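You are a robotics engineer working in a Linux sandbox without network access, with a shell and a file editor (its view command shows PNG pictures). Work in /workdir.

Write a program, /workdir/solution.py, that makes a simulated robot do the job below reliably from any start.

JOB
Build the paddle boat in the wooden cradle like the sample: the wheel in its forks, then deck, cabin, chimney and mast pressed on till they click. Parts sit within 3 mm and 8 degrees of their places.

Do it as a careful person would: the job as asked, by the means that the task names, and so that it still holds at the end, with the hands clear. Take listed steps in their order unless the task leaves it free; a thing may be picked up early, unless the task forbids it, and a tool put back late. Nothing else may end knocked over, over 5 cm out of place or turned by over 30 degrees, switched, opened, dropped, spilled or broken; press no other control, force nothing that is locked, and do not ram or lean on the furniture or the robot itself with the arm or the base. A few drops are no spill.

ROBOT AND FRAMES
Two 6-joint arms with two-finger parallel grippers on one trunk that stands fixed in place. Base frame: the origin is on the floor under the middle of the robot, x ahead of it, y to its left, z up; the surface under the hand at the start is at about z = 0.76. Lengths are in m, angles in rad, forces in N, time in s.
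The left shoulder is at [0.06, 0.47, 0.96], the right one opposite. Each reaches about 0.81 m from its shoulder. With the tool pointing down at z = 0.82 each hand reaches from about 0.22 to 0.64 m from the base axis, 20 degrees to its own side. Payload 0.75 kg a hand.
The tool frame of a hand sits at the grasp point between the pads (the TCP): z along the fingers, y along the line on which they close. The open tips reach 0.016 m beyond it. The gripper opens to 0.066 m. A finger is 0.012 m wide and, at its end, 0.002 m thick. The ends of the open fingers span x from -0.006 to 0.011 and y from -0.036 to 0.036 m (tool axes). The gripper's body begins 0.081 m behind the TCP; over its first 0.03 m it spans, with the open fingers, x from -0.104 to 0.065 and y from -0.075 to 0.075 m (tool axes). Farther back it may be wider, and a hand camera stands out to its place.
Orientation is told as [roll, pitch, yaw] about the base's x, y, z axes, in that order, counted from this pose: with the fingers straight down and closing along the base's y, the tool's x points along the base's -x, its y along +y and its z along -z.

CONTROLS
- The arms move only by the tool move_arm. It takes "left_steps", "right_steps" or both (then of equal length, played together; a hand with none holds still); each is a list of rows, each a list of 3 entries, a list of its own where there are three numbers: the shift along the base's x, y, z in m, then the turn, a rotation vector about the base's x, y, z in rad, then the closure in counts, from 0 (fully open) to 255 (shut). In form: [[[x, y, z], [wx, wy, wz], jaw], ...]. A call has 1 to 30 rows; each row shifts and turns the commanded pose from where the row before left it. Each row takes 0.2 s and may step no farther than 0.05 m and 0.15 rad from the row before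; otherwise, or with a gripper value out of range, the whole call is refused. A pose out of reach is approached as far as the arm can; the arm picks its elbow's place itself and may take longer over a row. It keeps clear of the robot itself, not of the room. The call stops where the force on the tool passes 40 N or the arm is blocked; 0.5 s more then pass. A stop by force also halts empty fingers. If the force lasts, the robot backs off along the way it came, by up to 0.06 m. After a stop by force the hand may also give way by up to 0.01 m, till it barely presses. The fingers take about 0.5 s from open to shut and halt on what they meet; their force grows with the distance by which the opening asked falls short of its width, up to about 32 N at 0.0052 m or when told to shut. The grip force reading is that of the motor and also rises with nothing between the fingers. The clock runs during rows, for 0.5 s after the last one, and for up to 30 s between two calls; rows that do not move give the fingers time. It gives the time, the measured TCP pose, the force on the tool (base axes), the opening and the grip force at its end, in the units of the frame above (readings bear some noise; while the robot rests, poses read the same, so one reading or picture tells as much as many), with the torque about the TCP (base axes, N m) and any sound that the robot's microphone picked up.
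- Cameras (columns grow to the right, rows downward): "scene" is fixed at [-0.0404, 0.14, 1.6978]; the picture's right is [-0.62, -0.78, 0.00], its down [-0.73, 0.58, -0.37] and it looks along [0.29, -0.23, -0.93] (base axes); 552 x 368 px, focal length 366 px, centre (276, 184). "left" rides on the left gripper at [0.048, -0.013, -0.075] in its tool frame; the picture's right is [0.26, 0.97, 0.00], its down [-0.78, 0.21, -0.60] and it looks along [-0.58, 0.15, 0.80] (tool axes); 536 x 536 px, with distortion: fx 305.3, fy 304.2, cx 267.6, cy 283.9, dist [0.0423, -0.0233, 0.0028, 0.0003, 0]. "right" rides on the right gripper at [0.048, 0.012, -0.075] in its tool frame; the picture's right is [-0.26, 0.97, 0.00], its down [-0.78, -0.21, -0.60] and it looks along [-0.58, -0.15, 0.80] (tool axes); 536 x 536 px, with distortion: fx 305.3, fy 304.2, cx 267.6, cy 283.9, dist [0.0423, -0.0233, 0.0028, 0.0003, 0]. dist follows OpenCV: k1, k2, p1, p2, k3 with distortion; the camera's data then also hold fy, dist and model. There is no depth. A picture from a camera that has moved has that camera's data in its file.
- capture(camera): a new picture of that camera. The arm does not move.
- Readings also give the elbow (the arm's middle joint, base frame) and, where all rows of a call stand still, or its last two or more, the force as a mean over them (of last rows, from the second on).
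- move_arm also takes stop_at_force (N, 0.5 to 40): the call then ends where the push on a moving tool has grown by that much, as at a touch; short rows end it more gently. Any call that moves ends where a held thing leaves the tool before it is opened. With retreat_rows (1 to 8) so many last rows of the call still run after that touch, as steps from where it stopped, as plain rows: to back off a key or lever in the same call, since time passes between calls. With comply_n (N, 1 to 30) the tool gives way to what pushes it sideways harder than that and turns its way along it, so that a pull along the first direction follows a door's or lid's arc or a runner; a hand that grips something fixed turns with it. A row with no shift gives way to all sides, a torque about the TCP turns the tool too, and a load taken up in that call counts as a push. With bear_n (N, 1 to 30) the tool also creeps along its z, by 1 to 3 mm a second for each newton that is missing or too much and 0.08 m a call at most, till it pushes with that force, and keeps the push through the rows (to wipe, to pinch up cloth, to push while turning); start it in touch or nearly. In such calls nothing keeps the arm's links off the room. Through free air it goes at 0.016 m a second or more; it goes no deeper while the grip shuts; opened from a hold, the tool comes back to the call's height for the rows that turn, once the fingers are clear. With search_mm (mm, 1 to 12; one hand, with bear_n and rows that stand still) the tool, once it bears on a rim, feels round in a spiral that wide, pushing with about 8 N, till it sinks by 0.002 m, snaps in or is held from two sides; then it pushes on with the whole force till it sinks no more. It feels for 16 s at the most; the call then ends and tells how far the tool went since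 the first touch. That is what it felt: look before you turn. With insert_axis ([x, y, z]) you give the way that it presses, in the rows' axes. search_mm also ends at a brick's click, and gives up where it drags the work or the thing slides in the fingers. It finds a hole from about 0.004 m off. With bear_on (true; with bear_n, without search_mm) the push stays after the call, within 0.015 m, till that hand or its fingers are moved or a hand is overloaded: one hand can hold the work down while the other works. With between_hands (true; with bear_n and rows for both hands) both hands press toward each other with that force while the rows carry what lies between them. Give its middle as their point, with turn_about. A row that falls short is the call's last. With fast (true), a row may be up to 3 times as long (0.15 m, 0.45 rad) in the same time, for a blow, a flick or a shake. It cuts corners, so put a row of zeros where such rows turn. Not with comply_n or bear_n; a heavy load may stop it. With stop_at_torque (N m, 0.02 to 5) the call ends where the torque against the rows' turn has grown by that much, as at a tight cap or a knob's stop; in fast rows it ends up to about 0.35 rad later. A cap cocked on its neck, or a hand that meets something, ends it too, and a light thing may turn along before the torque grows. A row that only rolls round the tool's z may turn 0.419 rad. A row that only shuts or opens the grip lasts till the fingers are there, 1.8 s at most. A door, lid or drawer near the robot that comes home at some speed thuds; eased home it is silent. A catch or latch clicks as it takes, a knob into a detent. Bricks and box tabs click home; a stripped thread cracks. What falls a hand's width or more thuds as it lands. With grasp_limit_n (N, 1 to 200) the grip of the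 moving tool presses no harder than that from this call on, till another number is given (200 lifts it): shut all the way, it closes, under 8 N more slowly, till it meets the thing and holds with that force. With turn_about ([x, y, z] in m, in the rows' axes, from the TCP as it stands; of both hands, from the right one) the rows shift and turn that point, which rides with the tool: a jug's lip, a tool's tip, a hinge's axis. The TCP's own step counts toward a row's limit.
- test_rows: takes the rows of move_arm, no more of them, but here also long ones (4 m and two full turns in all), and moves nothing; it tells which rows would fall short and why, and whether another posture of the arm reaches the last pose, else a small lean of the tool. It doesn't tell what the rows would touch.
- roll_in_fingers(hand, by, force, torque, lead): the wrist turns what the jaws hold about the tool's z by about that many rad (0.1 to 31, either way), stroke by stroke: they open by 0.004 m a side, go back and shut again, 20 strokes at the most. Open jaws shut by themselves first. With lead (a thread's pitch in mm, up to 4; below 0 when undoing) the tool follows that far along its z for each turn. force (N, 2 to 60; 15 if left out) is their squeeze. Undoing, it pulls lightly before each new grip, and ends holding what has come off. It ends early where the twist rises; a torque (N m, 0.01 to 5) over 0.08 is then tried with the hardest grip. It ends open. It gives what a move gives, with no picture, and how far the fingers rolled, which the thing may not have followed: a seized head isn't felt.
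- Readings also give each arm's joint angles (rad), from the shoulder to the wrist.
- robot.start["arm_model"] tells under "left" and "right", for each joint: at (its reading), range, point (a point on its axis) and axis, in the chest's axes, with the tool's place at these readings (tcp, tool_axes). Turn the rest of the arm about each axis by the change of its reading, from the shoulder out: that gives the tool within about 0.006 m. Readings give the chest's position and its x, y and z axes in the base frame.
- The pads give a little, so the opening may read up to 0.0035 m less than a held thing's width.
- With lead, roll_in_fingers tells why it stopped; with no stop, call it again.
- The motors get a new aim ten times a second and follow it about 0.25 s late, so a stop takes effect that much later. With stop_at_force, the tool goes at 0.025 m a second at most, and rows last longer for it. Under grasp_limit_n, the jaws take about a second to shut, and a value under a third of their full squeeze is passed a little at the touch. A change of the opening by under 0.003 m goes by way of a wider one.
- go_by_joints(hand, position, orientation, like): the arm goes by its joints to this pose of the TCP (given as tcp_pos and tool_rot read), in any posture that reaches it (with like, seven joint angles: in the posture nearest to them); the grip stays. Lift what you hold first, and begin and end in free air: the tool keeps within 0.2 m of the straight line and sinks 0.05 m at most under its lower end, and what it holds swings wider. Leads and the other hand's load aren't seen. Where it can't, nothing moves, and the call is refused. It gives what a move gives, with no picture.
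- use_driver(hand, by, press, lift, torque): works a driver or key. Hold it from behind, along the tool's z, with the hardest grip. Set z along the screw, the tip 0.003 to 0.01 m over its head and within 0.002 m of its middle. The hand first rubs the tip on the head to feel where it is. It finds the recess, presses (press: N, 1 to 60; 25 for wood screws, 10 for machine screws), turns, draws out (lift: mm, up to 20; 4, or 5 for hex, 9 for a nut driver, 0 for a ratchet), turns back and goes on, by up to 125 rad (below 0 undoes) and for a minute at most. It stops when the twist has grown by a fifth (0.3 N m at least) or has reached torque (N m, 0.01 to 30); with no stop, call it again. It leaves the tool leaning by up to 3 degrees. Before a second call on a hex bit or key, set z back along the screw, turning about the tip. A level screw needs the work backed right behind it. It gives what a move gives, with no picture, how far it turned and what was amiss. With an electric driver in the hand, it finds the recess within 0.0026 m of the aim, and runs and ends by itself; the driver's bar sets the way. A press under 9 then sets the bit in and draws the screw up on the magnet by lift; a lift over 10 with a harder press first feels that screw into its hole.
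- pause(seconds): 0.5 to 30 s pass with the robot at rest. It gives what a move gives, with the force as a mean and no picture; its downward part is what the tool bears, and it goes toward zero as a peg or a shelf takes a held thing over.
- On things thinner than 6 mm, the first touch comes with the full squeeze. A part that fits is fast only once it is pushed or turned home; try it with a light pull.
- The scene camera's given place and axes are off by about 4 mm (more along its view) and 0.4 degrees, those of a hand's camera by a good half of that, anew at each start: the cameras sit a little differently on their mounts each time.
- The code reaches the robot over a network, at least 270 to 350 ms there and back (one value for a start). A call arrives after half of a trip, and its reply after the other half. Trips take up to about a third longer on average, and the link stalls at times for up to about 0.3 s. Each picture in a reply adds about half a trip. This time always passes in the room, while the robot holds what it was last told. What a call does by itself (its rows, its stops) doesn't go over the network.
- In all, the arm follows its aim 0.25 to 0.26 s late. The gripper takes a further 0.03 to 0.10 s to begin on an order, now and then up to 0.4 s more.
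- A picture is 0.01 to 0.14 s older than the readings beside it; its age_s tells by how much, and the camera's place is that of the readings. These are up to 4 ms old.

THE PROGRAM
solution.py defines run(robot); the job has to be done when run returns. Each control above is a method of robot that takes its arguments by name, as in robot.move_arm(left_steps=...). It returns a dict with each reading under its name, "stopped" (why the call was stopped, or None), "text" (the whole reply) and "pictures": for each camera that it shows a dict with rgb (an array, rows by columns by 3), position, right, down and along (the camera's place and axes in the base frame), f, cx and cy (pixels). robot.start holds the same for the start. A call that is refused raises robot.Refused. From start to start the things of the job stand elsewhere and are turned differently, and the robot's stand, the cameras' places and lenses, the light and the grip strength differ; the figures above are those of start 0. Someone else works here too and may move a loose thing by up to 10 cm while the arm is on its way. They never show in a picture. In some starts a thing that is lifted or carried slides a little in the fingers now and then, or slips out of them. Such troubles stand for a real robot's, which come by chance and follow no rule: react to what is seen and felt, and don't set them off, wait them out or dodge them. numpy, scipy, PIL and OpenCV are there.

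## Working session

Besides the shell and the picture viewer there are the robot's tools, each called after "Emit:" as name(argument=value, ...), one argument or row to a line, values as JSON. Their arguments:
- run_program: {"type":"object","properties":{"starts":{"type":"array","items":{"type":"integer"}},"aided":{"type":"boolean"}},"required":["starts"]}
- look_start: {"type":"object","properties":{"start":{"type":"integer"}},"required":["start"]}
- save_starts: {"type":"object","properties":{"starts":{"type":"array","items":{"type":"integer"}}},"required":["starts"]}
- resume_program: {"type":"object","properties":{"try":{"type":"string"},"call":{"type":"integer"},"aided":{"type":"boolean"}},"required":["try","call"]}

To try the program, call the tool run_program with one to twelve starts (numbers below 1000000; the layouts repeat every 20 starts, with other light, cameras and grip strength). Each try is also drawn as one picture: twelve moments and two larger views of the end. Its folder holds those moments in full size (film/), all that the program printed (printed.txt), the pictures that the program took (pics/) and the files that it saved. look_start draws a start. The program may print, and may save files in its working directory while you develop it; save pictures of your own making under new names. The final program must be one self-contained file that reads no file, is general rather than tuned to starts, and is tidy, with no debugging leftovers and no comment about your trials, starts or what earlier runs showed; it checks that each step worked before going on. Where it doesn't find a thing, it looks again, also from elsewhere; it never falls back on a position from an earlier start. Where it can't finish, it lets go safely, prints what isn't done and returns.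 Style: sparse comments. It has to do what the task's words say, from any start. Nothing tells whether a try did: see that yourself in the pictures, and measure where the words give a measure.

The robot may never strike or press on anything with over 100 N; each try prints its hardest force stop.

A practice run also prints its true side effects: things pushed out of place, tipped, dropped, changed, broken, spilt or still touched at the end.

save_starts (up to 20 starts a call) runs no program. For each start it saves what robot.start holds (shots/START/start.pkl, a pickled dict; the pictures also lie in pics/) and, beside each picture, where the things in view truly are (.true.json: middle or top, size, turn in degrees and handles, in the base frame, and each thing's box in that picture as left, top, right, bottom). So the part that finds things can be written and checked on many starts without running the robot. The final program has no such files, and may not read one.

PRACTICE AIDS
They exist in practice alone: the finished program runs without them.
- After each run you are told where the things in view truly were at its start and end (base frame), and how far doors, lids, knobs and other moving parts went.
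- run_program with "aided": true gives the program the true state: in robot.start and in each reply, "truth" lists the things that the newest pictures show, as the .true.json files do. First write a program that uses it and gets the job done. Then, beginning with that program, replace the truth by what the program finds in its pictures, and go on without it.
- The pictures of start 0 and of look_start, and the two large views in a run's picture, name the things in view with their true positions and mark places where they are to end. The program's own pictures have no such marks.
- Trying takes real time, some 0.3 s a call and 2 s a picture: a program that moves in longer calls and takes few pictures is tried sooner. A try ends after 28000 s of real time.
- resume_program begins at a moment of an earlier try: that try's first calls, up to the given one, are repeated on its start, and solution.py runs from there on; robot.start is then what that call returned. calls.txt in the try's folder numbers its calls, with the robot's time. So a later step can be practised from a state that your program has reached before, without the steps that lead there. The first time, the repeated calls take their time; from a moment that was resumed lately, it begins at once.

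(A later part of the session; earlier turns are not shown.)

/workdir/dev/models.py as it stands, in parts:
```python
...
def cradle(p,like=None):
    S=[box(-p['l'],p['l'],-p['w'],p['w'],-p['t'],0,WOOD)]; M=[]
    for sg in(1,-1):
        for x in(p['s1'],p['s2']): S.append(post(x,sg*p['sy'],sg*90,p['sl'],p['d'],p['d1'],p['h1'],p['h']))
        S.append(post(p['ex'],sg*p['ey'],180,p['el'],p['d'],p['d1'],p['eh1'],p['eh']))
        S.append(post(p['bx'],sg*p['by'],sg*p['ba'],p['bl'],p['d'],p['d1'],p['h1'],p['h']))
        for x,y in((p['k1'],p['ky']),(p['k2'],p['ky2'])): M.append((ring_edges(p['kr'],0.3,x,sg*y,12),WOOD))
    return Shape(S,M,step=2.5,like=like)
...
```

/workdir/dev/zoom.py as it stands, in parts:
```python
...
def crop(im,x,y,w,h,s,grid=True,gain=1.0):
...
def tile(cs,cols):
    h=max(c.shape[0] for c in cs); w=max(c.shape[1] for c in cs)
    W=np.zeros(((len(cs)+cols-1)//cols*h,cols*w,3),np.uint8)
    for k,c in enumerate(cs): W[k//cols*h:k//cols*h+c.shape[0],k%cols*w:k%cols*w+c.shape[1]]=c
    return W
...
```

```bash
cd /workdir; cat src/c_view.py; cat dev/core.py; cat dev/models.py
```

```text
# ---------------------------------------------------------------- pictures

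def ramp(x, lo, hi):
    return np.clip((x - lo) / (hi - lo), 0, 1)


class View:
    """One picture with its camera."""

    def __init__(self, picture):
        self.f = np.array([picture["f"], picture.get("fy", picture["f"])], float)
        self.centre = np.array([picture["cx"], picture["cy"]], float)
        self.dist = np.array(picture.get("dist", np.zeros(5)), float)
        axes = np.array([picture["right"], picture["down"], picture["along"]], float).T
        u, _, vt = np.linalg.svd(axes)
        self.given = pose(u @ vt, 1000 * np.array(picture["position"], float))
        self.pose = self.given
        self.raw = np.asarray(picture["rgb"])[..., :3]
        self.height, self.width = self.raw.shape[:2]
        self.rgb = self.balanced(self.raw.astype(np.float32))
        self.smooth = cv2.GaussianBlur(self.rgb, (0, 0), 0.7)
        self.hsv = cv2.cvtColor(self.smooth / 255, cv2.COLOR_RGB2HSV)
        self.maps = {}
        self.blind = np.zeros((self.height, self.width), np.uint8)

    @staticmethod
    def balanced(rgb):
        few = rgb[::4, ::4].reshape(-1, 3)
        top, low = few.max(1), few.min(1)
        pale = few[(top - low < 0.25 * top) & (top < 250) & (top > 90)]
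        if len(pale) < 200:
            return rgb
        white = np.median(pale[pale.sum(1) >= np.median(pale.sum(1))], 0)
        return rgb * (white.mean() / white).astype(np.float32)

    def likeness(self, colour):
        """How much each pixel looks like this colour, from 0 to 1."""
        if colour not in self.maps:
            h, s, v = self.hsv[..., 0], self.hsv[..., 1], self.hsv[..., 2]
            if colour == BLACK:
                out = ramp(-v, -0.45, -0.33) * ramp(-s * v, -0.09, -0.05)
            else:
                hue, below, above, sat = HUES[colour]
                d = (h - hue + 180) % 360 - 180
                out = (ramp(d, -below - 3, -below + 3) * ramp(-d, -above - 3, -above + 3)
                       * ramp(s, sat - 0.08, sat + 0.08) * ramp(s * v, 0.035, 0.07))
            self.maps[colour] = out.astype(np.float32)
        return self.maps[colour]

    def project(self, P):
        """Pixels of points given in the camera's frame."""
        z = np.maximum(P[..., 2], 1.0)
        x, y = np.clip(P[..., 0] / z, -1.6, 1.6), np.clip(P[..., 1] / z, -1.6, 1.6)
        k1, k2, p1, p2 = self.dist[:4]
        r2 = x * x + y * y
        near = np.minimum(r2, 2.0)
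        k = 1 + k1 * near + k2 * near * near
        return np.stack([x * k + 2 * p1 * x * y + p2 * (r2 + 2 * x * x),
                         y * k + p1 * (r2 + 2 * y * y) + 2 * p2 * x * y], -1) * self.f + self.centre

    def rays(self, pixels):
        K = np.array([[self.f[0], 0, self.centre[0]], [0, self.f[1], self.centre[1]], [0, 0, 1]])
        xy = cv2.undistortPoints(np.asarray(pixels, float).reshape(-1, 1, 2), K, self.dist).reshape(-1, 2)
        return np.c_[xy, np.ones(len(xy))]

    def on_level(self, pixels, z):
        """Where the pixels' rays meet the level z."""
        d = self.rays(pixels) @ self.pose[:3, :3].T
        return self.pose[:3, 3] + d * ((z - self.pose[2, 3]) / np.minimum(d[:, 2], -1e-3))[:, None]

    def pixels(self, P):
        return self.project(apply(inv(self.pose), P))

    def within(self, uv, margin=3):
        return ((uv[..., 0] > margin) & (uv[..., 0] < self.width - 1 - margin)
                & (uv[..., 1] > margin) & (uv[..., 1] < self.height - 1 - margin))

    def mask(self, shape, T, scale=1.0, colour=None):
        """The outline of a shape whose pose in the camera's frame is T, filled."""
        out = np.zeros((int(self.height * scale), int(self.width * scale)), np.uint8)
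        for s in shape.solids:
            P = apply(T, s.corners)
            if P[:, 2].max() > 5 and colour in (None, s.colour):
                uv = (self.project(P) + 0.5) * scale - 0.5
                cv2.fillConvexPoly(out, cv2.convexHull(np.round(uv * 8).astype(np.int32)), 1, shift=3)
        return out


def sample(image, uv):
    uv = uv.astype(np.float32)
    return cv2.remap(image, uv[..., 0], uv[..., 1], cv2.INTER_LINEAR, borderMode=cv2.BORDER_REPLICATE)


class Outline:
    """The edge points of a shape that a view shows, for a pose T in the camera's frame."""

    def __init__(self, view, shape, T, others=()):
        self.view = view
        eye = inv(T)[:3, 3]
        points, along, colour = shape.samples(eye)
        P = apply(T, points)
        uv = view.project(P)
        index = np.flatnonzero((P[:, 2] > 15) & view.within(uv))
        if len(index):
            index = index[view.blind[uv[index, 1].astype(int), uv[index, 0].astype(int)] == 0]
        if len(index):
            index = index[shape.first_hit(eye, points[index], 0.12)[0] > 1 - 0.7 / P[index, 2]]
        self.count_free = len(index)
        for other, To in others:
            if len(index):
                back = inv(To)
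                index = index[other.first_hit(back[:3, 3], apply(back, P[index]), -0.3)[0] > 1 - 2.5 / P[index, 2]]
        across = np.cross(along[index], unit(points[index] - eye))
        index, across = (a[np.linalg.norm(across, axis=1) > 0.25] for a in (index, across))
        self.index, self.points = index, points[index]
        self.colour = colour[index]
        self.rim = np.zeros(len(index), bool)
        self.normal = np.zeros((len(index), 2))
        self.uv = uv[index]
        if not len(index):
            return
        across = unit(across) * (1.5 * P[index, 2] / view.f[0])[:, None]
        colours = np.array([s.colour for s in shape.solids])
        sides = []
        for sign in (1, -1):
            t, which = shape.first_hit(eye, self.points + sign * across)
            sides.append(np.where(np.isfinite(t), colours[which], -1))
        flip = (sides[0] == self.colour) & (sides[1] != self.colour)
        self.rim = (sides[0] == self.colour) != (sides[1] == self.colour)
        self.open = self.rim & (np.minimum(sides[0], sides[1]) < 0)
        across[flip] *= -1
        tangent = unit(view.project(apply(T, self.points + 0.2 * along[index])) - self.uv)
        self.normal = np.c_[-tangent[:, 1], tangent[:, 0]]
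        outward = view.project(apply(T, self.points + across)) - self.uv
        self.normal *= np.sign((self.normal * outward).sum(1) + 1e-9)[:, None]

    def match(self, reach, inner=True):
        """Seeks each point's edge along its normal. Sets the places found and their weights."""
        view, n = self.view, len(self.index)
        self.found, self.weight, self.offset = self.uv.copy(), np.zeros(n), np.zeros(n)
        if not n:
            return self
        pitch = 0.5 if reach < 6 else 1.0
        s = np.arange(-reach - 3, reach + 3.01, pitch)
        line = self.uv[:, None] + s[None, :, None] * self.normal[:, None]
        side = np.c_[-self.normal[:, 1], self.normal[:, 0]][:, None]
        rgb = sum(sample(view.smooth, line + k * side) for k in (-1.2, 0, 1.2)) / 3
        like = np.zeros((n, len(s)), np.float32)
        for c in np.unique(self.colour):
            like[self.colour == c] = sample(view.likeness(c), line[self.colour == c])
        hidden = sample(view.blind, line).astype(bool) | ~view.within(line, 0)
        a, b = int(round(1 / pitch)), int(round(2.5 / pitch))
        mid = slice(b, len(s) - b)
        slope = np.linalg.norm(np.roll(rgb, -a, 1) - np.roll(rgb, a, 1), axis=2)
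        peak = ((slope >= np.roll(slope, 1, 1)) & (slope > np.roll(slope, -1, 1)))[:, mid]
        inside, outside = like[:, :-2 * b], like[:, 2 * b:]
        level = slope[:, mid] / (12 + 0.15 * np.linalg.norm(rgb[:, mid], axis=2))
        strength = np.minimum(level, 1.0)
        rim = strength * np.clip(inside - outside + 0.15 * inside, 0, 1) * (0.8 + 0.05 * np.minimum(level, 4))
        crease = 0.5 * strength * np.maximum(inside, outside) * (level > 0.2) * inner
        score = np.where(self.rim[:, None], rim, crease) * peak * ~hidden[:, mid] * (np.abs(s[mid]) <= reach)
        best = (score * np.exp(-0.5 * (s[mid] / (0.7 * reach)) ** 2)).argmax(1)
        rows = np.arange(n)
        lo, top, hi = (slope[rows, best + b + k] for k in (-1, 0, 1))
        self.offset = s[best + b] + pitch * np.clip(0.5 * (lo - hi) / np.minimum(lo - 2 * top + hi, -1e-6), -1, 1)
        self.found = self.uv + self.offset[:, None] * self.normal
        self.weight = np.where(score[rows, best] > 0.08, score[rows, best], 0)
        return self

    def misses(self, T):
        return ((self.view.project(apply(T, self.points)) - self.found) * self.normal).sum(1)

    def slopes(self, T):
        """How the misses change with a nudge of T."""
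        P = apply(T, self.points)
        g = np.stack([((self.view.project(P + 0.01 * e) - self.view.project(P)) * self.normal).sum(1) / 0.01
                      for e in np.eye(3)], 1)
        return np.c_[g, np.cross(P - T[:3, 3], g)]


class Fit:
    """A shape's pose in a camera's frame, drawn onto the picture's edges.

    firm is the 6 x 6 inverse covariance of the first guess (or of anchor), for nudges in the camera's axes.
    """

    def __init__(self, view, shape, T, firm, reaches=(12, 6, 3, 2), others=(), anchor=None):
        anchor = T if anchor is None else anchor
        swell = 0.0
        self.info = np.zeros((6, 6))
        for reach in reaches:
            line = Outline(view, shape, T, others).match(reach, inner=reach < 5)
            if np.count_nonzero(line.weight) < 6:
                break
            for k in range(4):
                r = line.misses(T) + swell * line.rim
                scale = max(0.45, reach / (2.0 + k))
                w = line.weight / (1 + (r / scale) ** 2) ** 2 / max(0.7, reach / 3) ** 2
                J = np.c_[line.slopes(T), line.rim]
                H = J.T @ (J * w[:, None])
                H[6, 6] += 1 / 0.25 ** 2
                g = J.T @ (w * r)
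                g[6] += swell / 0.25 ** 2
                self.info = H[:6, :6] - np.outer(H[:6, 6], H[6, :6]) / H[6, 6]
                H[:6, :6] += firm
                g[:6] += firm @ gap(T, anchor)
                d = -np.linalg.solve(H + 1e-9 * np.eye(7), g)
                T, swell = nudged(T, d), swell + d[6]
        self.T, self.swell = T, swell
        self.line = line = Outline(view, shape, T, others).match(2.5)
        hit = (line.weight > 0.15) & (np.abs(line.offset - swell * line.rim) < 1.2)
        self.count = int((hit & line.rim).sum())
        self.share = self.count / max(int(line.rim.sum()), 1)
import glob,os,pickle
for _f in sorted(glob.glob('/workdir/src/*.py')):
    exec(compile(open(_f).read(),_f,'exec'))
from zoom import tile
def draw(view,shape,T,others=(),reach=2.5,s=3,pad=15,size=None,box=None):
    line=Outline(view,shape,T,others).match(reach)
    uv=line.uv if len(line.uv) else np.array([[268.,284]])
    lo=np.maximum(uv.min(0)-pad,0).astype(int); hi=np.minimum(uv.max(0)+pad,[view.width,view.height]).astype(int)
    if box is not None: lo,hi=np.array(box[:2]),np.array(box[2:])
    if size: s=size/max(hi-lo)
    im=np.ascontiguousarray(view.raw[lo[1]:hi[1],lo[0]:hi[0]])
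    im=cv2.resize(im,None,fx=s,fy=s,interpolation=cv2.INTER_CUBIC)
    for u,r,w,o in zip(line.uv,line.rim,line.weight,line.offset):
        q=(u-lo+.5)*s-.5
        good=w>0.1 and abs(o)<1.2
        col=((0,255,255) if r else (255,255,255)) if good else ((255,0,255) if r else (0,0,0))
        cv2.circle(im,(int(q[0]*4),int(q[1]*4)),4,col,-1,cv2.LINE_AA,2)
    return im
def save(ims,cols,name='/workdir/pics/z.png'): cv2.imwrite(name,tile(ims,cols)[...,::-1])
def firm(t,r): return np.diag(1/np.r_[np.ones(3)*t,np.ones(3)*r*DEG]**2)
import sys; sys.path.insert(0,'/workdir/dev')
from core import *
def inset(poly,d):
    poly=np.asarray(poly,float); e=unit(np.roll(poly,-1,0)-poly); n=np.c_[-e[:,1],e[:,0]]
    m=np.roll(n,1,0); return poly+d*(n+m)/(1+(n*m).sum(1))[:,None]
def outline(p): return np.array([[p['xt'],-p['w']],[p['x1'],-p['w']],[p['x2'],-p['w2']],[p['xb'],0],[p['x2'],p['w2']],[p['x1'],p['w']],[p['xt'],p['w']]])
HULL=dict(xt=-40.5,x1=34.6,x2=61,w2=17.8,xb=79.5,w=27,h=28,wall=2.66,floor=6,fz=8.5,fw=5.75,xs=-63.6,sw=3.4,sz=18.7,xe=-79.5,ch=1.5,hc=5,bi=3)
def hull(p,like=None):
    o=outline(p); i=inset(o,p['wall'])
    S=[loft(at_height(inset(o,p['bi']),0),at_height(o,p['hc']),RED),prism(inset(o,1),p['hc']-1,p['floor'],RED)]
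    for k in range(7):
        j=(k+1)%7; S.append(prism([o[k],o[j],i[j],i[k]],p['hc'],p['h'],RED))
    for sg in(1,-1):
        y0,y1=sg*p['w'],sg*(p['w']-p['fw'])
        S.append(box(p['xe'],p['xt'],y0,y1,p['fz'],p['sz'],RED))
        for xa,xb,d in((p['xe'],p['xs']-p['sw'],-1),(p['xt'],p['xs']+p['sw'],1)):
            pr=[(xa,p['sz']),(xb,p['sz']),(xb,p['h']-p['ch']),(xb+d*p['ch'],p['h']),(xa,p['h'])]
            S.append(loft([(x,y0,z) for x,z in pr],[(x,y1,z) for x,z in pr],RED))
    return Shape(S,step=2.5,like=like)
DECK=dict(xt=-40.5,x1=34.6,x2=61,w2=17.8,xb=79.5,w=27,t=5,fw=5.7,xe=-79.5,xc=-26.5,rc=4.6,xm=48.4,rm=3.65,xq=9.85,qx=10.8,qy=8.8,lip=3.0,lz=8,lz1=6,lip1=4.5,rt=5)
def deck(p,like=None):
    o=outline(p); S=[prism(o,-p['t'],0,YELLOW),prism(inset(o,p['lip']),-p['t']-p['lz1'],-p['t'],YELLOW),
      loft(at_height(inset(o,p['lip1']),-p['t']-p['lz']),at_height(inset(o,p['lip']),-p['t']-p['lz1']),YELLOW)]
    for sg in(1,-1): S.append(box(p['xe'],p['xt'],sg*p['w'],sg*(p['w']-p['fw']),-p['rt'],0,YELLOW))
    M=[(ring_edges(p['rc'],0,p['xc']),YELLOW),(ring_edges(p['rm'],0,p['xm']),YELLOW),(loop_edges(at_height(rectangle(p['xq']-p['qx'],p['xq']+p['qx'],-p['qy'],p['qy']),0)),YELLOW)]
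    return Shape(S,M,step=2.5,like=like)
WHEEL=dict(r=18.7,z0=15.5,z1=17.5,ra=2.5,za=28,rh=5,zh=20)
def wheel(p,like=None):
    S=[]
    for sg in(1,-1):
        S+=[cylinder(p['r'],sg*p['z0'],sg*p['z1'],GREEN),cylinder(p['rh'],sg*p['z1'],sg*p['zh'],GREEN),cylinder(p['ra'],sg*p['zh'],sg*p['za'],GREEN)]
    core=cylinder(p['r']*0.88,-p['z0'],p['z0'],GREEN); core.edges=core.edges[:0]; core.cone=None
    return Shape(S+[core],step=1.5,like=like)
CABIN=dict(x=18,y=16,h=27,rx=20,ry=18,rh=30,px=10,py=8,pz=5.5,pc=1.5,pz1=3.5)
def cabin(p,like=None):
    r=rectangle(-p['px'],p['px'],-p['py'],p['py'])
    return Shape([box(-p['x'],p['x'],-p['y'],p['y'],0,p['h'],BLUE),box(-p['rx'],p['rx'],-p['ry'],p['ry'],p['h'],p['rh'],BLUE),prism(r,-p['pz1'],0,BLUE),
       loft(at_height(inset(r,p['pc']),-p['pz']),at_height(r,-p['pz1']),BLUE)],step=1.5,like=like)
CHIM=dict(r=8.5,h=30,rc=9.5,hc=38,rp=4,pz=5.5,rp1=2.6,pz1=3.5)
def chimney(p,like=None):
    return Shape([cylinder(p['r'],0,p['h'],ORANGE),cylinder(p['rc'],p['h'],p['hc'],BLACK),cylinder(p['rp'],-p['pz1'],0,ORANGE),cylinder(p['rp1'],-p['pz'],-p['pz1'],ORANGE,p['rp'])],step=1.2,like=like)
MAST=dict(r=3,h=60.5,rc=5.5,hc=2.5,rp=2.8,pz=5.5,f0=41,f1=58,fx=26.5,fz=49.5,ft=0.8)
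def mast(p,like=None):
    tri=[(0,p['f0']),(-p['fx'],p['fz']),(0,p['f1'])]
    return Shape([cylinder(p['r'],p['hc'],p['h'],PURPLE),cylinder(p['rc'],0,p['hc'],PURPLE),cylinder(p['rp'],-p['pz'],0,PURPLE),
      loft([(x,-p['ft'],z) for x,z in tri],[(x,p['ft'],z) for x,z in tri],PURPLE)],step=1.2,like=like)
CRADLE=dict(l=96,w=44,t=10,s1=-33,s2=25,sy=28,sl=7,d=8.5,d1=4.5,h1=7,h=14,ex=-82,ey=25,el=5.3,eh1=12,eh=19,bx=69,by=11,ba=45,bl=6.5,k1=-62,k2=86,ky=36.5,ky2=36.5,kr=3.3)
def post(x,y,a,l,d,d1,h1,h):
    pr=[(0,0),(d,0),(d,h),(d1,h),(0,h1)]
    return loft([(u,-l,z) for u,z in pr],[(u,l,z) for u,z in pr],WOOD).moved(pose(rot_z(a*DEG),(x,y,0)))
def cradle(p,like=None):
    S=[box(-p['l'],p['l'],-p['w'],p['w'],-p['t'],0,WOOD)]; M=[]
    for sg in(1,-1):
        for x in(p['s1'],p['s2']): S.append(post(x,sg*p['sy'],sg*90,p['sl'],p['d'],p['d1'],p['h1'],p['h']))
        S.append(post(p['ex'],sg*p['ey'],180,p['el'],p['d'],p['d1'],p['eh1'],p['eh']))
        S.append(post(p['bx'],sg*p['by'],sg*p['ba'],p['bl'],p['d'],p['d1'],p['h1'],p['h']))
        for x,y in((p['k1'],p['ky']),(p['k2'],p['ky2'])): M.append((ring_edges(p['kr'],0.3,x,sg*y,12),WOOD))
    return Shape(S,M,step=2.5,like=like)
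RACK=dict(l=46,w=18,h=15,x1=-25,x2=25,r1=4.5,r2=3.6)
def rack(p,like=None):
    return Shape([box(-p['l'],p['l'],-p['w'],p['w'],-p['h'],0,WOOD)],[(ring_edges(p['r1'],0,p['x1']),WOOD),(ring_edges(p['r2'],0,p['x2']),WOOD)],step=2.5,like=like)
```

```bash
cd /workdir; cat dev/xarm.py; cat dev/kin.py; cat dev/fit1.py; cat dev/fit3.py
```

```text
import pickle
J6=[0,1,3,4,5,6]
DOWN=np.diag([-1.,1,-1])
LOG=[]; MOVES=[]
def tool_pose(r,side): return pose(Rotation.from_euler('xyz',r[side+'_tool_rot']).as_matrix()@DOWN,np.array(r[side+'_tcp_pos'])*1000)
class XArm:
    def __init__(s,robot,side,dq):
        start=robot.start; s.robot=robot; s.side=side; s.dq=np.array(dq)*DEG; s.jaw=0
        m=start['arm_model'][side]; C=pose(np.array(start['chest axes']).T,np.array(start['chest position'])*1000)
        s.q0=np.array(m['at'])[J6]; s.pt=apply(C,np.array(m['point'])[J6]*1000); s.ax=unit(np.array(m['axis'])[J6]@C[:3,:3].T)
        u,_,vt=np.linalg.svd(np.array(m['tool_axes']).T); s.T0=C@pose(u@vt,np.array(m['tcp'])*1000); s.rng=np.array(m['range'])[J6]
        s.r=start; s.aim=pose(DOWN,tool_pose(start,side)[:3,3]); s.qa=s.ik(s.aim,s.q0)
    def fk(s,q,full=False):
        T=np.eye(4); A=[];P=[]
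        for k in range(6):
            A.append(T[:3,:3]@s.ax[k]); P.append(apply(T,s.pt[k]))
            R=rot(s.ax[k]*(q[k]-s.q0[k])); T=T@pose(R,s.pt[k]-R@s.pt[k])
        T=T@s.T0
        if full: A=np.array(A); return T,np.c_[np.cross(A,T[:3,3]-np.array(P)),A].T
        return T
    def ik(s,T,q):
        q=np.array(q); W=np.r_[1,1,1,200,200,200]
        for i in range(60):
            F,J=s.fk(q,True); e=gap(T,F)*W
            if norm(e)<0.01: return q
            J=J*W[:,None]; d=np.linalg.solve(J.T@J+25*np.eye(6),J.T@e); q=q+d*min(1,0.3/norm(d))
        return None
    def q(s): return np.array(s.r[s.side+'_joint angles'])[J6]
    def true(s): return s.fk(s.q()+s.dq)
    def send(s,poses,**kw):
        rows=[]
        for T in poses:
            g=gap(T,s.aim); rows.append([list(g[:3]/1000),list(g[3:]),s.jaw]); s.aim=T
        for i in range(0,len(rows),30):
            s.r=s.robot.move_arm(**{s.side+'_steps':rows[i:i+30]},**kw)
            extra={k:v for k,v in s.r.items() if not k.startswith(('left_','right_','chest','text','truth','pictures','left joints','right joints')) and k!='t' and v is not None}
            if extra: print('   note',extra)
        MOVES.append(dict(side=s.side,qa=s.qa.copy(),q=s.q(),aim=s.aim,r={k:v for k,v in s.r.items() if k not in('pictures','truth','text')}))
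    def goq(s,q,jaw=None,v=40,**kw):
        if jaw is not None: s.jaw=jaw
        n=1
        while True:
            P=[s.fk(s.qa+(q-s.qa)*k/n) for k in range(n+1)]
            G=np.array([gap(a,b) for a,b in zip(P[1:],P[:-1])])
            if np.linalg.norm(G[:,:3],axis=1).max()<v and np.linalg.norm(G[:,3:],axis=1).max()<0.14: break
            n+=1
        s.qa=np.array(q); s.send(P[1:]+[P[-1]],**kw)
    def go(s,T,jaw=None,v=40,fix=0,**kw):
        q=s.qa+s.dq; A=s.fk(q); g=gap(T,A)
        for k in range(1,9):
            q=s.ik(nudged(A,g*k/8),q)
            if q is None: break
        if q is None or (q-s.dq<s.rng[:,0]+.03).any() or (q-s.dq>s.rng[:,1]-.03).any(): print('   out of reach',T[:3,3].round(),None if q is None else q.round(2)); return False
        s.goq(q-s.dq,jaw,v,**kw)
        for i in range(fix): s.goq(s.qa+(q-s.dq-s.q()))
        return True
    def grip(s,w,**kw):
        s.jaw=int(round(255*(1-w/66))); s.send([s.aim],**kw); s.send([s.aim]*2)
    def shot(s,tag,other=None):
        c=s.robot.capture(camera=s.side); r=(other.r if other and other.r['t']>s.r['t'] else s.r)
        LOG.append(dict(tag=tag,cam=s.side,pic=c['pictures'][s.side],truth=c.get('truth'),r={k:v for k,v in r.items() if k not in('pictures','truth','text')}))
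def dump(): pickle.dump(LOG,open('log.pkl','wb')); pickle.dump(MOVES,open('moves.pkl','wb'))
def truth(r): return {t['name'].split()[-1]:t for t in r['truth']}
def att(yaw,pitch=0,roll=0): return rot_z(yaw*DEG)@rot_y(pitch*DEG)@rot_x(roll*DEG)@DOWN
def view(a,tag,tgt,yaw,pitch,dist,shot=True):
    R=att(yaw,pitch); sg=1 if a.side=='left' else -1
    p=np.array(tgt)-R@(np.array([48,-13*sg,-75])+np.array([-0.45,0.13*sg,0.89])*dist)
    if a.go(pose(R,p)) and shot: a.shot(f'{tag}_{yaw}_{pitch}')
from fit1 import *
np.set_printoptions(precision=1,suppress=True,linewidth=170)
J6=[0,1,3,4,5,6]
class Kin:
    def __init__(s,start,side):
        m=start['arm_model'][side]; C=pose(np.array(start['chest axes']).T,np.array(start['chest position'])*1000)
        s.q0=np.array(m['at'])[J6]; s.pt=apply(C,np.array(m['point'])[J6]*1000); s.ax=unit(np.array(m['axis'])[J6]@C[:3,:3].T)
        u,_,vt=np.linalg.svd(np.array(m['tool_axes']).T); s.T0=C@pose(u@vt,np.array(m['tcp'])*1000); s.rng=np.array(m['range'])[J6]
    def fk(s,q,full=False):
        T=np.eye(4); A=[];P=[]
        for k in range(6):
            A.append(T[:3,:3]@s.ax[k]); P.append(apply(T,s.pt[k]))
            R=rot(s.ax[k]*(q[k]-s.q0[k])); T=T@pose(R,s.pt[k]-R@s.pt[k])
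        T=T@s.T0
        return (T,np.array(A),np.array(P)) if full else T
def tool(r,side): return pose(Rotation.from_euler('xyz',r[side+'_tool_rot']).as_matrix()@np.diag([-1.,1,-1]),np.array(r[side+'_tcp_pos'])*1000)
if __name__=='__main__':
  st=pickle.load(open('/workdir/shots/2/start.pkl','rb'))
  for name,z,side in(('hull',788-23.1,'left'),('deck',773,'right')):
    K=Kin(st,side)
    for l in [l for l in L if l['cam']==side][::6]:
        q=np.array(l['r'][side+'_joint angles'])[J6]; g=gap(tool(l['r'],side),K.fk(q)); X=inv(K.fk(q))@View(l['pic']).given
        print(l['tag'].ljust(16),g[:3],g[3:]/DEG,X[:3,3],rotvec(X)/DEG)
    V,p=pickle.load(open(f'{name}.pkl','rb'))
    V=[(T,i) for T,i in V if i not in(1,35)]
    Q=[np.array(L[i]['r'][side+'_joint angles'])[J6] for T,i in V]
    X=inv(K.fk(Q[0]))@View(L[V[0][1]]['pic']).given
    c,a=world(L[V[0][1]],name); W=pose(rot_z(a),[c[0],c[1],z])
    def res(x):
        Wn=nudged(W,np.r_[x[12:15],0,0,x[15]]); out=[]
        for q,(T,i) in zip(Q,V):
            g=gap(inv(K.fk(q+x[:6])@nudged(X,x[6:12]))@Wn,T); out+=list(g/np.r_[.5,.5,1,np.ones(3)*.4*DEG])
        return np.r_[out,x[:6]/0.1,x[6:9]/2.5,x[9:12]/0.005,x[12:15]/[.4,.4,2],x[15]/.006]
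    s=least_squares(res,np.zeros(16),loss='soft_l1'); x=s.x
    print('dq',x[:6]/DEG,'cam',x[6:9],x[9:12]/DEG,'obj',x[12:15],x[15]/DEG)
    print(s.fun[:6*len(V)].reshape(-1,6)*[.5,.5,1,.4,.4,.4])
from models import *
L=pickle.load(open('/workdir/runs/004_start2/log.pkl','rb'))
def world(l,name):
    t=[t for t in l['truth'] if name in t['name']][0]
    return np.array(t['centre'])*1000,t['yaw']*DEG
def blind(v):
    m=(v.likeness(BLACK)>0.5).astype(np.uint8); m[:170]=0
    m=cv2.morphologyEx(m,cv2.MORPH_OPEN,np.ones((3,3)))
    n,lab=cv2.connectedComponents(m)
    k=np.zeros_like(m)
    for u,w in((20,400),(500,500),(60,300),(480,350),(500,250)):
        if lab[w,u]: k|=lab==lab[w,u]
    v.blind=cv2.dilate(k,np.ones((7,7)))
def centre(v,shape,T,col):
    like=v.likeness(col)*(v.blind==0)
    m=v.mask(shape,T,colour=col).astype(np.float32)
    ys,xs=np.nonzero(m); x0,x1,y0,y1=xs.min(),xs.max()+1,ys.min(),ys.max()+1
    sc=np.pad((2*like-1)*(v.blind==0),50).astype(np.float32)[y0:y1+100,x0:x1+100]
    c=cv2.matchTemplate(sc,m[y0:y1,x0:x1],cv2.TM_CCORR); dy,dx=np.unravel_index(c.argmax(),c.shape)
    u=np.array([xs.mean(),ys.mean()]); r=v.rays([u,u+[dx-50,dy-50]])
    return pose(turn_onto(r[0],r[1]))@T
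def setup(idx,name,shape,z,col,R=None,f=firm(8,4)):
    out=[]
    for i in idx:
        v=View(L[i]['pic']); blind(v); p,a=world(L[i],name)
        W=pose(rot_z(a),[p[0],p[1],z]) if R is None else R(p,a)
        T=centre(v,shape,inv(v.pose)@W,col)
        F=Fit(v,shape,T,f,(20,12,8,6,4)); out.append([v,F.T,i])
    return out
def joint(views,build,p,free,reaches=(6,4,4,3,3,2,2),sig=3.0,verbose=True,inner=True):
    p=dict(p); n=len(free); sw=np.zeros(len(views))
    for reach in reaches:
        s=build(p); ds=[build({**p,k:p[k]+0.02},s) for k in free]
        N=n+7*len(views); Js=[];rs=[];ws=[]
        for j,(v,T,_) in enumerate(views):
            ln=Outline(v,s,T).match(reach,inner); eye=inv(T)[:3,3]
            if not len(ln.index): continue
            r=ln.misses(T)+sw[j]*ln.rim; J=np.zeros((len(r),N)); J[:,n+7*j:n+7*j+6]=ln.slopes(T); J[:,n+7*j+6]=ln.rim
            for k,d in enumerate(ds):
                J[:,k]=((v.project(apply(T,d.samples(eye)[0][ln.index]))-ln.uv)*ln.normal).sum(1)/0.02
            Js.append(J);rs.append(r);ws.append(ln.weight)
        J=np.concatenate(Js);r=np.concatenate(rs);w0=np.concatenate(ws); d=np.zeros(N)
        P=np.r_[np.ones(n)/sig**2,np.tile(np.r_[np.ones(3)/25,np.ones(3)/0.05**2,1/0.15**2],len(views))]
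        for it in range(5):
            e=r+J@d; w=w0/(1+(e/max(0.6,reach/2))**2)**2*2
            g=J.T@(w*r); g[n+6::7]+=sw/0.15**2
            H=J.T@(J*w[:,None])+np.diag(P); d=-np.linalg.solve(H,g)
        for k,key in enumerate(free): p[key]+=d[k]
        for j,vv in enumerate(views): vv[1]=nudged(vv[1],d[n+7*j:n+7*j+6]); sw[j]+=d[n+7*j+6]
    sd=np.sqrt(np.diag(np.linalg.inv(H)))
    if verbose:
        print(' '.join(f'{k}={p[k]:.2f}({sd[i]:.2f})' for i,k in enumerate(free))); print('rms',np.sqrt((w*e*e).sum()/w.sum()).round(2),'swell',sw.round(2))
    return p
if __name__=='__main__':
    V=setup(range(16),'hull',hull(HULL),760,RED)
    p=joint(V,hull,HULL,[k for k in HULL if k not in('xb','xe')],(10,8,6,6,4,4,3,3,2,2))
    s=hull(p); save([draw(v,s,T,size=500) for v,T,i in V if i in(0,2,5,6,8,9)],3)
    pickle.dump(([(T,i) for v,T,i in V],p),open('/workdir/dev/hull.pkl','wb'))
from kin import *
import fit1
L2=pickle.load(open('/workdir/runs/005_start2/log.pkl','rb'))
st=pickle.load(open('/workdir/shots/2/start.pkl','rb'))
K={s:Kin(st,s) for s in('left','right')}; DQ=dict(left=np.array([1.7,-0.1,0.2,-3.5,-1.3,-2.5])*DEG,right=np.array([1.3,-.2,.3,-2,-1.1,-.6])*DEG)
DOWN=np.diag([-1.,1,-1])
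def truetool(l,side): return K[side].fk(np.array(l['r'][side+'_joint angles'])[J6]+DQ[side])
def mkview(l):
    v=View(l['pic']); blind(v); s=l['cam']; q=np.array(l['r'][s+'_joint angles'])[J6]
    v.pose=truetool(l,s)@inv(K[s].fk(q))@v.given; return v
def held(idx,holder,G,shape,col):
    out=[]
    for i in idx:
        v=mkview(L2[i]); 
        if L2[i]['cam']!=holder and col!=ORANGE:
            v.blind|=cv2.dilate((v.likeness(BLACK)>.5).astype(np.uint8)&(v.hsv[...,2]<0.27),np.ones((3,3)))
        T=centre(v,shape,inv(v.pose)@truetool(L2[i],holder)@G,col)
        out.append([v,Fit(v,shape,T,firm(6,3),(12,8,6,4)).T,i])
    return out
def table(idx,name,shape,z,col,R=None):
    out=[]
    for i in idx:
        v=mkview(L[i]); p,a=world(L[i],name)
        W=pose(rot_z(a),[p[0],p[1],z]) if R is None else R(p,a)
        T=centre(v,shape,inv(v.pose)@W,col)
        out.append([v,Fit(v,shape,T,firm(3,1.5),(8,6,4)).T,i])
    return out
if __name__=='__main__':
  ims=[]; out={}
  def go(V,b,P,fixed,show):
    p=joint(V,b,P,[k for k in P if k not in fixed],(4,4,3,3,2,2,2),sig=1.0); s=b(p); out[b.__name__]=p
    ims.extend(draw(V[k][0],s,V[k][1],size=380) for k in show)
  s=hull(HULL); go(held(range(32,40),'left',pose(DOWN,[0,0,27]),s,RED)+table(range(16),'hull',s,760,RED),hull,HULL,('xb','xe','h'),(2,6,14))
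  s=deck(DECK); go(held(range(48,56),'right',pose(DOWN@rot_z(np.pi),[0,0,7]),s,YELLOW)+table(range(35,43),'deck',s,773,YELLOW),deck,DECK,('xb','xe'),(2,6,13))
  s=wheel(WHEEL); go(held(range(41,47),'left',pose(rot_x(np.pi/2),[0,0,24]),s,GREEN)+table([16,18,19,20,21,22,23,24,26,27,28,30],'wheel',s,779,GREEN,lambda p,a:pose(rot_z(a)@rot_x(np.pi/2),p)),wheel,WHEEL,('za',),(0,4,17))
  s=cabin(CABIN); go(held(range(57,64),'right',pose(DOWN,[0,0,32]),s,BLUE)+table(range(43,50),'cabin',s,765.5,BLUE),cabin,CABIN,('rx',),(0,5,8))
  s=chimney(CHIM); go(held(range(65,69),'right',pose(DOWN,[0,0,37]),s,ORANGE)+table(range(50,57),'chimney',s,765.5,ORANGE),chimney,CHIM,('hc',),(0,2,3,6))
  s=mast(MAST)
  R=lambda p,a: pose(rot_z(a)@rot_x(92*DEG)@rot_y(0),p)@shift(10.5,0,-27.5)
  def R(p,a):
      ax=np.array([-0.94,-0.34,-0.04]); fl=np.array([0.34,-0.94,0]); x=-fl; z=unit(ax); y=unit(np.cross(z,x)); x=np.cross(y,z)
      return pose(np.c_[x,y,z],p)@shift(10.5,0,-27.5)
  go(table([38,39,50,54,55,56,57,58,59,60,61,63],'mast',s,765,PURPLE,R),mast,MAST,('h','pz','ft'),(3,4,5,6))
  save(ims,5); pickle.dump(out,open('parts.pkl','wb'))
```

View /workdir/start0/pics/000_scene.png

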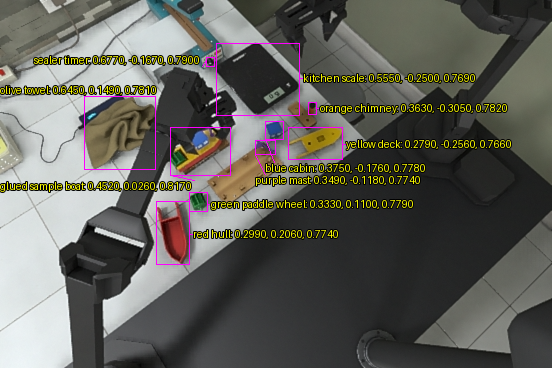

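```bash
cd /workdir; cat solution.py | sed -n '/^def run/,$p'; ls runs/005_start2 runs/005_start2/pics | head -40; cat dev/zoom.py; cat dev/sheet.py; python -c "
import pickle
print(pickle.load(open('dev/parts.pkl','rb')))
c=pickle.load(open('dev/cradle.pkl','rb')); print(type(c))
st=pickle.load(open('shots/2/start.pkl','rb'))
print([k for k in st])
print(st['arm_model']['left'])
"; cat shots/2/pics/000_scene.true.json | head -c 2500
```

```text
def run(robot):
  try:
    T=truth(robot.start); L=XArm(robot,'left',[1.7,-0.1,0.2,-3.5,-1.3,-2.5]); R=XArm(robot,'right',[1.3,-.2,.3,-2,-1.1,-.6])
    P={k:np.array(v['centre'])*1000 for k,v in T.items()}; Y={k:v.get('yaw') for k,v in T.items()}
    c=P['boat']-[115,0,47]
    for A,B,sg in((L,R,1),(R,L,-1)):
        B.go(pose(att(0),[300,-sg*330,1030])); A.go(pose(att(0),[380,120*sg+60,930]))
        for yaw,pitch,d in[(0,0,190),(0,25,190),(0,-20,190),(-sg*45,0,180),(-sg*90,0,190),(-sg*90,-20,190),(-sg*135,0,190),(-sg*60,15,230),(sg*45,0,180),(sg*90,0,190),(sg*60,-20,230),(0,10,260)]:
            view(A,'cradle',c,yaw,pitch,d)
        A.go(pose(att(-sg*45),[400,100,920])); q=A.qa.copy()
        for d in [.03,.02,.012,.006,0,-.006,-.012,-.02,-.03,-.026,-.022,-.018,-.014,-.01,-.006,-.002,.002,.006,.01,.014,.018]:
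            A.goq(q+d)
        A.go(pose(att(0,20),[400,330 if sg>0 else 300,900]) if sg>0 else pose(att(0,10),[330,-20,900]))
        for w in (66,54,40,25,12,0):
            A.grip(w); A.shot(f'fingers_{w}')
        A.grip(66)
    R.go(pose(att(0),[300,-250,1030]))
    H=np.array([380,60,930.])
    L.go(pose(att(0),H+[0,60,0]))
    view(R,'v',H+[0,0,90],70,-55,300,False)
    for yaw in(70,25,-20,-65,-110,-155):
        L.go(pose(att(yaw),H+[0,60,0])); R.shot(f'gripper_{yaw}',L)
    def show(A,B,name,p,yaw,w,d,poses):
        sg=1 if A is L else -1
        B.go(pose(att(sg*60,-30),[330,-sg*220,1000]))
        A.go(pose(att(yaw),p+[0,0,130]),jaw=0); A.go(pose(att(yaw),p+[0,0,35]),fix=1); A.go(pose(att(yaw),p),v=12,fix=1); A.shot(name+'_pre'); A.grip(0)
        print(name,A.r[A.side+'_gripper_width'],A.r[A.side+'_gripper_force'])
        A.go(pose(att(yaw),p+[0,0,130])); A.shot(name+'_held')
        H=np.array([380,40*sg,920.])
        A.go(pose(att(yaw),H)); view(B,'v',H-[0,0,10],sg*70,-55,d,False)
        for y,tilt in poses:
            if A.go(pose(rot(np.array([-sg,.3,0])*tilt*DEG)@att(y),H)): B.shot(f'{name}_{y}_{tilt}',A)
        B.go(pose(att(sg*60,-30),[330,-sg*220,1000]))
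        A.go(pose(att(yaw),H)); A.go(pose(att(yaw),p+[0,0,100])); A.go(pose(att(yaw),p+[0,0,25]),fix=1); A.go(pose(att(yaw),p+[0,0,1]),v=8); A.grip(66); A.go(pose(att(yaw),p+[0,0,130]))
    show(L,R,'hull',P['hull']*[1,1,0]+[0,0,787],Y['hull'],66,215,[(-84,0),(-20,0),(25,0),(70,0),(25,40),(-20,45),(-84,40)])
    show(L,R,'wheel',P['wheel']*[1,1,0]+[0,0,803],Y['wheel'],66,165,[(-70,0),(-20,0),(25,0),(70,0),(70,40)])
    show(R,L,'deck',P['deck']*[1,1,0]+[0,0,780],Y['deck']+180,66,215,[(87,0),(20,0),(-25,0),(-70,0),(-25,40),(20,45),(87,40)])
    show(R,L,'cabin',P['cabin']*[1,1,0]+[0,0,798],Y['cabin'],66,165,[(68,0),(20,0),(-25,0),(-70,0),(-25,40),(20,45)])
    show(R,L,'chimney',P['chimney']*[1,1,0]+[0,0,803],0,66,165,[(20,0),(-70,0),(-70,40)])
  finally: dump()
runs/005_start2:
calls.txt
film
film.png
log.pkl
moves.pkl
pics
printed.txt
solution.py

runs/005_start2/pics:
000_left.json
000_left.png
000_right.json
000_right.png
000_scene.json
000_scene.png
005_left.json
005_left.png
007_left.json
007_left.png
010_left.json
010_left.png
012_left.json
012_left.png
015_left.json
015_left.png
017_left.json
017_left.png
020_left.json
020_left.png
022_left.json
022_left.png
025_left.json
025_left.png
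027_left.json
027_left.png
030_left.json
030_left.png
032_left.json
import pickle,sys,cv2,numpy as np
def crop(im,x,y,w,h,s,grid=True,gain=1.0):
    c=im[y:y+h,x:x+w]
    if gain!=1: c=(255*(c/255.)**(1/gain)).astype(np.uint8)
    c=cv2.resize(c,None,fx=s,fy=s,interpolation=cv2.INTER_CUBIC)
    c=np.pad(c,((0,int(h*s)-c.shape[0]),(0,int(w*s)-c.shape[1]),(0,0)))
    if grid:
        for gx in range((x+19)//20*20,x+w,20):
            cv2.line(c,(int((gx-x+.5)*s),0),(int((gx-x+.5)*s),6),(0,255,255),1); cv2.putText(c,str(gx),(int((gx-x)*s)-10,16),0,0.33,(0,255,255),1)
        for gy in range((y+19)//20*20,y+h,20):
            cv2.line(c,(0,int((gy-y+.5)*s)),(6,int((gy-y+.5)*s)),(0,255,255),1); cv2.putText(c,str(gy),(8,int((gy-y)*s)+5),0,0.33,(0,255,255),1)
    return c
def tile(cs,cols):
    h=max(c.shape[0] for c in cs); w=max(c.shape[1] for c in cs)
    W=np.zeros(((len(cs)+cols-1)//cols*h,cols*w,3),np.uint8)
    for k,c in enumerate(cs): W[k//cols*h:k//cols*h+c.shape[0],k%cols*w:k%cols*w+c.shape[1]]=c
    return W
if __name__=='__main__':
    L=pickle.load(open(sys.argv[1],'rb'))
    w,h,s,cols=[int(v) for v in sys.argv[2].split(',')]
    cs=[]
    for a in sys.argv[3:]:
        i,x,y=[int(v) for v in a.split(',')]
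        cs.append(crop(L[i]['pic']['rgb'],x,y,w,h,s,gain=1.3))
    cv2.imwrite('/workdir/pics/z.png',tile(cs,cols)[...,::-1])
import pickle,sys,cv2,numpy as np
def sheet(ims,tags,out,cols=4,scale=1):
    h,w=ims[0].shape[:2]
    rows=(len(ims)+cols-1)//cols
    W=np.zeros((rows*h,cols*w,3),np.uint8)
    for k,(im,t) in enumerate(zip(ims,tags)):
        im=np.ascontiguousarray(im).copy()
        cv2.putText(im,t,(5,im.shape[0]-8),0,0.6,(255,255,0),2)
        W[(k//cols)*h:(k//cols)*h+im.shape[0],(k%cols)*w:(k%cols)*w+im.shape[1]]=im[:h,:w]
    if scale!=1: W=cv2.resize(W,None,fx=scale,fy=scale,interpolation=cv2.INTER_AREA)
    cv2.imwrite(out,W[...,::-1])
if __name__=='__main__':
    L=pickle.load(open(sys.argv[1],'rb'))
    sel=[(i,l) for i,l in enumerate(L) if any(l['tag'].startswith(p) for p in sys.argv[2].split(','))]
    sheet([l['pic']['rgb'][:400] for i,l in sel],[f"{i} {l['tag']}" for i,l in sel],sys.argv[3],int(sys.argv[4]) if len(sys.argv)>4 else 4)
{'hull': {'xt': np.float64(-40.41320922814142), 'x1': np.float64(34.67257817806205), 'x2': np.float64(61.094562206171325), 'w2': np.float64(17.725282068795003), 'xb': 79.5, 'w': np.float64(26.940107550566978), 'h': 28, 'wall': np.float64(2.6765341213354534), 'floor': np.float64(6.0), 'fz': np.float64(8.04670017009589), 'fw': np.float64(5.7421269521014215), 'xs': np.float64(-63.65361001772539), 'sw': np.float64(3.3814145196595167), 'sz': np.float64(18.63438205942015), 'xe': -79.5, 'ch': np.float64(1.639716744184309), 'hc': np.float64(5.229377551480361), 'bi': np.float64(3.1342920649196806)}, 'deck': {'xt': np.float64(-40.36087921481556), 'x1': np.float64(34.77771324200688), 'x2': np.float64(60.736470001661665), 'w2': np.float64(17.900770513920005), 'xb': 79.5, 'w': np.float64(26.872445204013275), 't': np.float64(5.330087628737081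), 'fw': np.float64(5.619291700082058), 'xe': -79.5, 'xc': np.float64(-25.54497801909529), 'rc': np.float64(4.600745038324728), 'xm': np.float64(48.72994838852019), 'rm': np.float64(3.607543219131197), 'xq': np.float64(10.602787546778913), 'qx': np.float64(10.757363597697745), 'qy': np.float64(8.663288601977863), 'lip': np.float64(5.092397309838578), 'lz': np.float64(7.3508815184601), 'lz1': np.float64(7.344876086617376), 'lip1': np.float64(5.129480771684454), 'rt': np.float64(5.31198541931715)}, 'wheel': {'r': np.float64(19.188231288412698), 'z0': np.float64(15.282501954852918), 'z1': np.float64(17.27495375563452), 'ra': np.float64(2.3944562319486256), 'za': 28, 'rh': np.float64(6.3871999978464045), 'zh': np.float64(19.94289574268667)}, 'cabin': {'x': np.float64(17.959149462889528), 'y': np.float64(15.697648410975628), 'h': np.float64(26.817217031354296), 'rx': 20, 'ry': np.float64(17.979218381941724), 'rh': np.float64(29.357200316575703), 'px': np.float64(10.074187174875956), 'py': np.float64(8.540671801244343), 'pz': np.float64(5.754972234982048), 'pc': np.float64(1.132701376314987), 'pz1': np.float64(3.680492642505495)}, 'chimney': {'r': np.float64(8.77681824806055), 'h': np.float64(30.094348358423684), 'rc': np.float64(9.20873437327146), 'hc': 38, 'rp': np.float64(3.24747983355753), 'pz': np.float64(5.074142525743503), 'rp1': np.float64(2.868832910353272), 'pz1': np.float64(4.851857760017353)}, 'mast': {'r': np.float64(3.2522308089329655), 'h': 60.5, 'rc': np.float64(5.687971353441457), 'hc': np.float64(2.7028716296993567), 'rp': np.float64(2.6377599028225394), 'pz': 5.5, 'f0': np.float64(36.62968964558934), 'f1': np.float64(58.506578575229724), 'fx': np.float64(25.20949345047397), 'fz': np.float64(47.24295552890549), 'ft': 0.8}}
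<class 'dict'>
['stopped', 'text', 't', 'left_tcp_pos', 'left_tool_rot', 'left_force', 'left_ft_torque', 'left_gripper_width', 'left_gripper_force', 'left_joint angles', 'left_elbow', 'right_tcp_pos', 'right_tool_rot', 'right_force', 'right_ft_torque', 'right_gripper_width', 'right_gripper_force', 'right_joint angles', 'right_elbow', 'chest position', 'chest axes', 'pictures', 'arm_model']
{'at': [0.69656, 0.08395, 0.0, 1.4591, -0.00052, 1.61181, 0.69412], 'range': [[-3.05433, 3.05433], [-1.81514, 1.22173], [0.0, 0.0], [0.03491, 3.10669], [-3.05433, 3.05433], [-1.8326, 2.19911], [-3.05433, 3.05433]], 'point': [[0.06, 0.47, -0.048], [0.06, 0.47, 0.0], [0.06, 0.47, 0.0], [0.1248, 0.4158, 0.294], [0.2781, 0.2875, 0.2995], [0.3548, 0.2234, 0.3023], [0.3538, 0.2243, 0.1976]], 'axis': [[0.0, 0.0, -1.0], [0.6416, 0.767, 0.0], [0.0, 0.0, 0.0], [0.6416, 0.767, 0.0], [-0.7667, 0.6414, -0.0278], [0.6416, 0.767, 0.0005], [0.0097, -0.0088, 0.9999]], 'slides': [False, False, False, False, False, False, False], 'tcp': [0.3529, 0.2252, 0.1026], 'tool_axes': [[-1.0, 0.0016, 0.009], [0.0016, 1.0, 0.0088], [-0.0089, 0.0088, -0.9999]]}
{"time_s": 0.0, "things": [{"name": "red hull", "centre": [0.36, 0.297, 0.774], "size": [0.159, 0.054, 0.028], "yaw": -84.0, "tilt": 0, "foot_top_z": [0.76, 0.788], "box": [100, 175, 182, 221]}, {"name": "green paddle wheel", "centre": [0.457, 0.207, 0.779], "size": [0.038, 0.037, 0.056], "yaw": -70.0, "tilt": 90, "foot_top_z": [0.76, 0.797], "box": [172, 129, 191, 152]}, {"name": "yellow deck", "centre": [0.34, -0.164, 0.766], "size": [0.159, 0.054, 0.013], "yaw": -93.0, "tilt": 0, "foot_top_z": [0.76, 0.773], "box": [328, 139, 406, 174]}, {"name": "blue cabin", "centre": [0.435, -0.24, 0.778], "size": [0.04, 0.036, 0.036], "yaw": 68.0, "tilt": 0, "foot_top_z":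 [0.76, 0.795], "box": [382, 91, 404, 114]}, {"name": "orange chimney", "centre": [0.424, -0.074, 0.782], "size": [0.019, 0.019, 0.044], "yaw": -146.0, "tilt": 0, "foot_top_z": [0.76, 0.803], "box": [311, 116, 322, 131]}, {"name": "purple mast", "centre": [0.436, -0.153, 0.764], "size": [0.032, 0.011, 0.066], "yaw": -70.0, "tilt": 92, "foot_top_z": [0.755, 0.772], "box": [337, 104, 361, 130]}, {"name": "kitchen scale tare button", "centre": [0.569, -0.205, 0.779], "handles": [[0.569, -0.205, 0.781]], "moves": "slides", "axis": [0.0, 0.0, -1.0], "now": -0.0, "shut_open": [0.0, 0.002]}, {"name": "kitchen scale", "centre": [0.655, -0.15, 0.769], "size": [0.17, 0.22, 0.018], "yaw": -90.0, "tilt": 0, "foot_top_z": [0.76, 0.778], "box": [278, 0, 366, 73]}, {"name": "glued sample boat", "centre": [0.552, 0.126, 0.817], "size": [0.162, 0.056, 0.114], "yaw": -90.0, "tilt": 0, "foot_top_z": [0.76, 0.874], "box": [167, 61, 250, 110]}, {"name": "marker pen", "centre": [0.605, 0.15, 0.769], "size": [0.135, 0.02, 0.018], "yaw": -78.0, "tilt": 0, "foot_top_z": [0.76, 0.778], "box": [163, 56, 224, 87]}, {"name": "sealer timer", "centre": [0.777, -0.067, 0.79], "handles": [[0.775, -0.067, 0.79]], "moves": "turns", "axis": [1.0, 0.0, 0.0], "pivot": [0.784, -0.067, 0.79], "now": -51.4, "shut_open": [-120.0, 120.0]}]}
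```

```bash
cd /workdir/dev; python - <<'E'
import pickle,cv2,numpy as np
from zoom import *
L=pickle.load(open('/workdir/runs/005_start2/log.pkl','rb'))
cs=[crop(L[i]['pic']['rgb'],0,136,536,400,1.4,gain=1.8) for i in (12,15,17,22)]
cv2.imwrite('/workdir/pics/z.png',tile(cs,2)[...,::-1])
cs=[crop(L[i]['pic']['rgb'],100,60,340,340,1.45,gain=1.8) for i in range(25,31)]
cv2.imwrite('/workdir/pics/z2.png',tile(cs,3)[...,::-1])
for i in range(12,31): print(i,L[i]['tag'],L[i]['r'][L[i]['cam']+'_gripper_width'])
E
```

```text
12 fingers_66 0.0661
13 fingers_54 0.0538
14 fingers_40 0.0403
15 fingers_25 0.0251
16 fingers_12 0.0121
17 fingers_0 0.0
18 cradle_90_-20 0.0661
19 fingers_66 0.0661
20 fingers_54 0.054
21 fingers_40 0.0402
22 fingers_25 0.0248
23 fingers_12 0.0119
24 fingers_0 0.0
25 gripper_70 0.0656
26 gripper_25 0.0656
27 gripper_-20 0.0656
28 gripper_-65 0.0656
29 gripper_-110 0.0656
30 gripper_-155 0.0656
```

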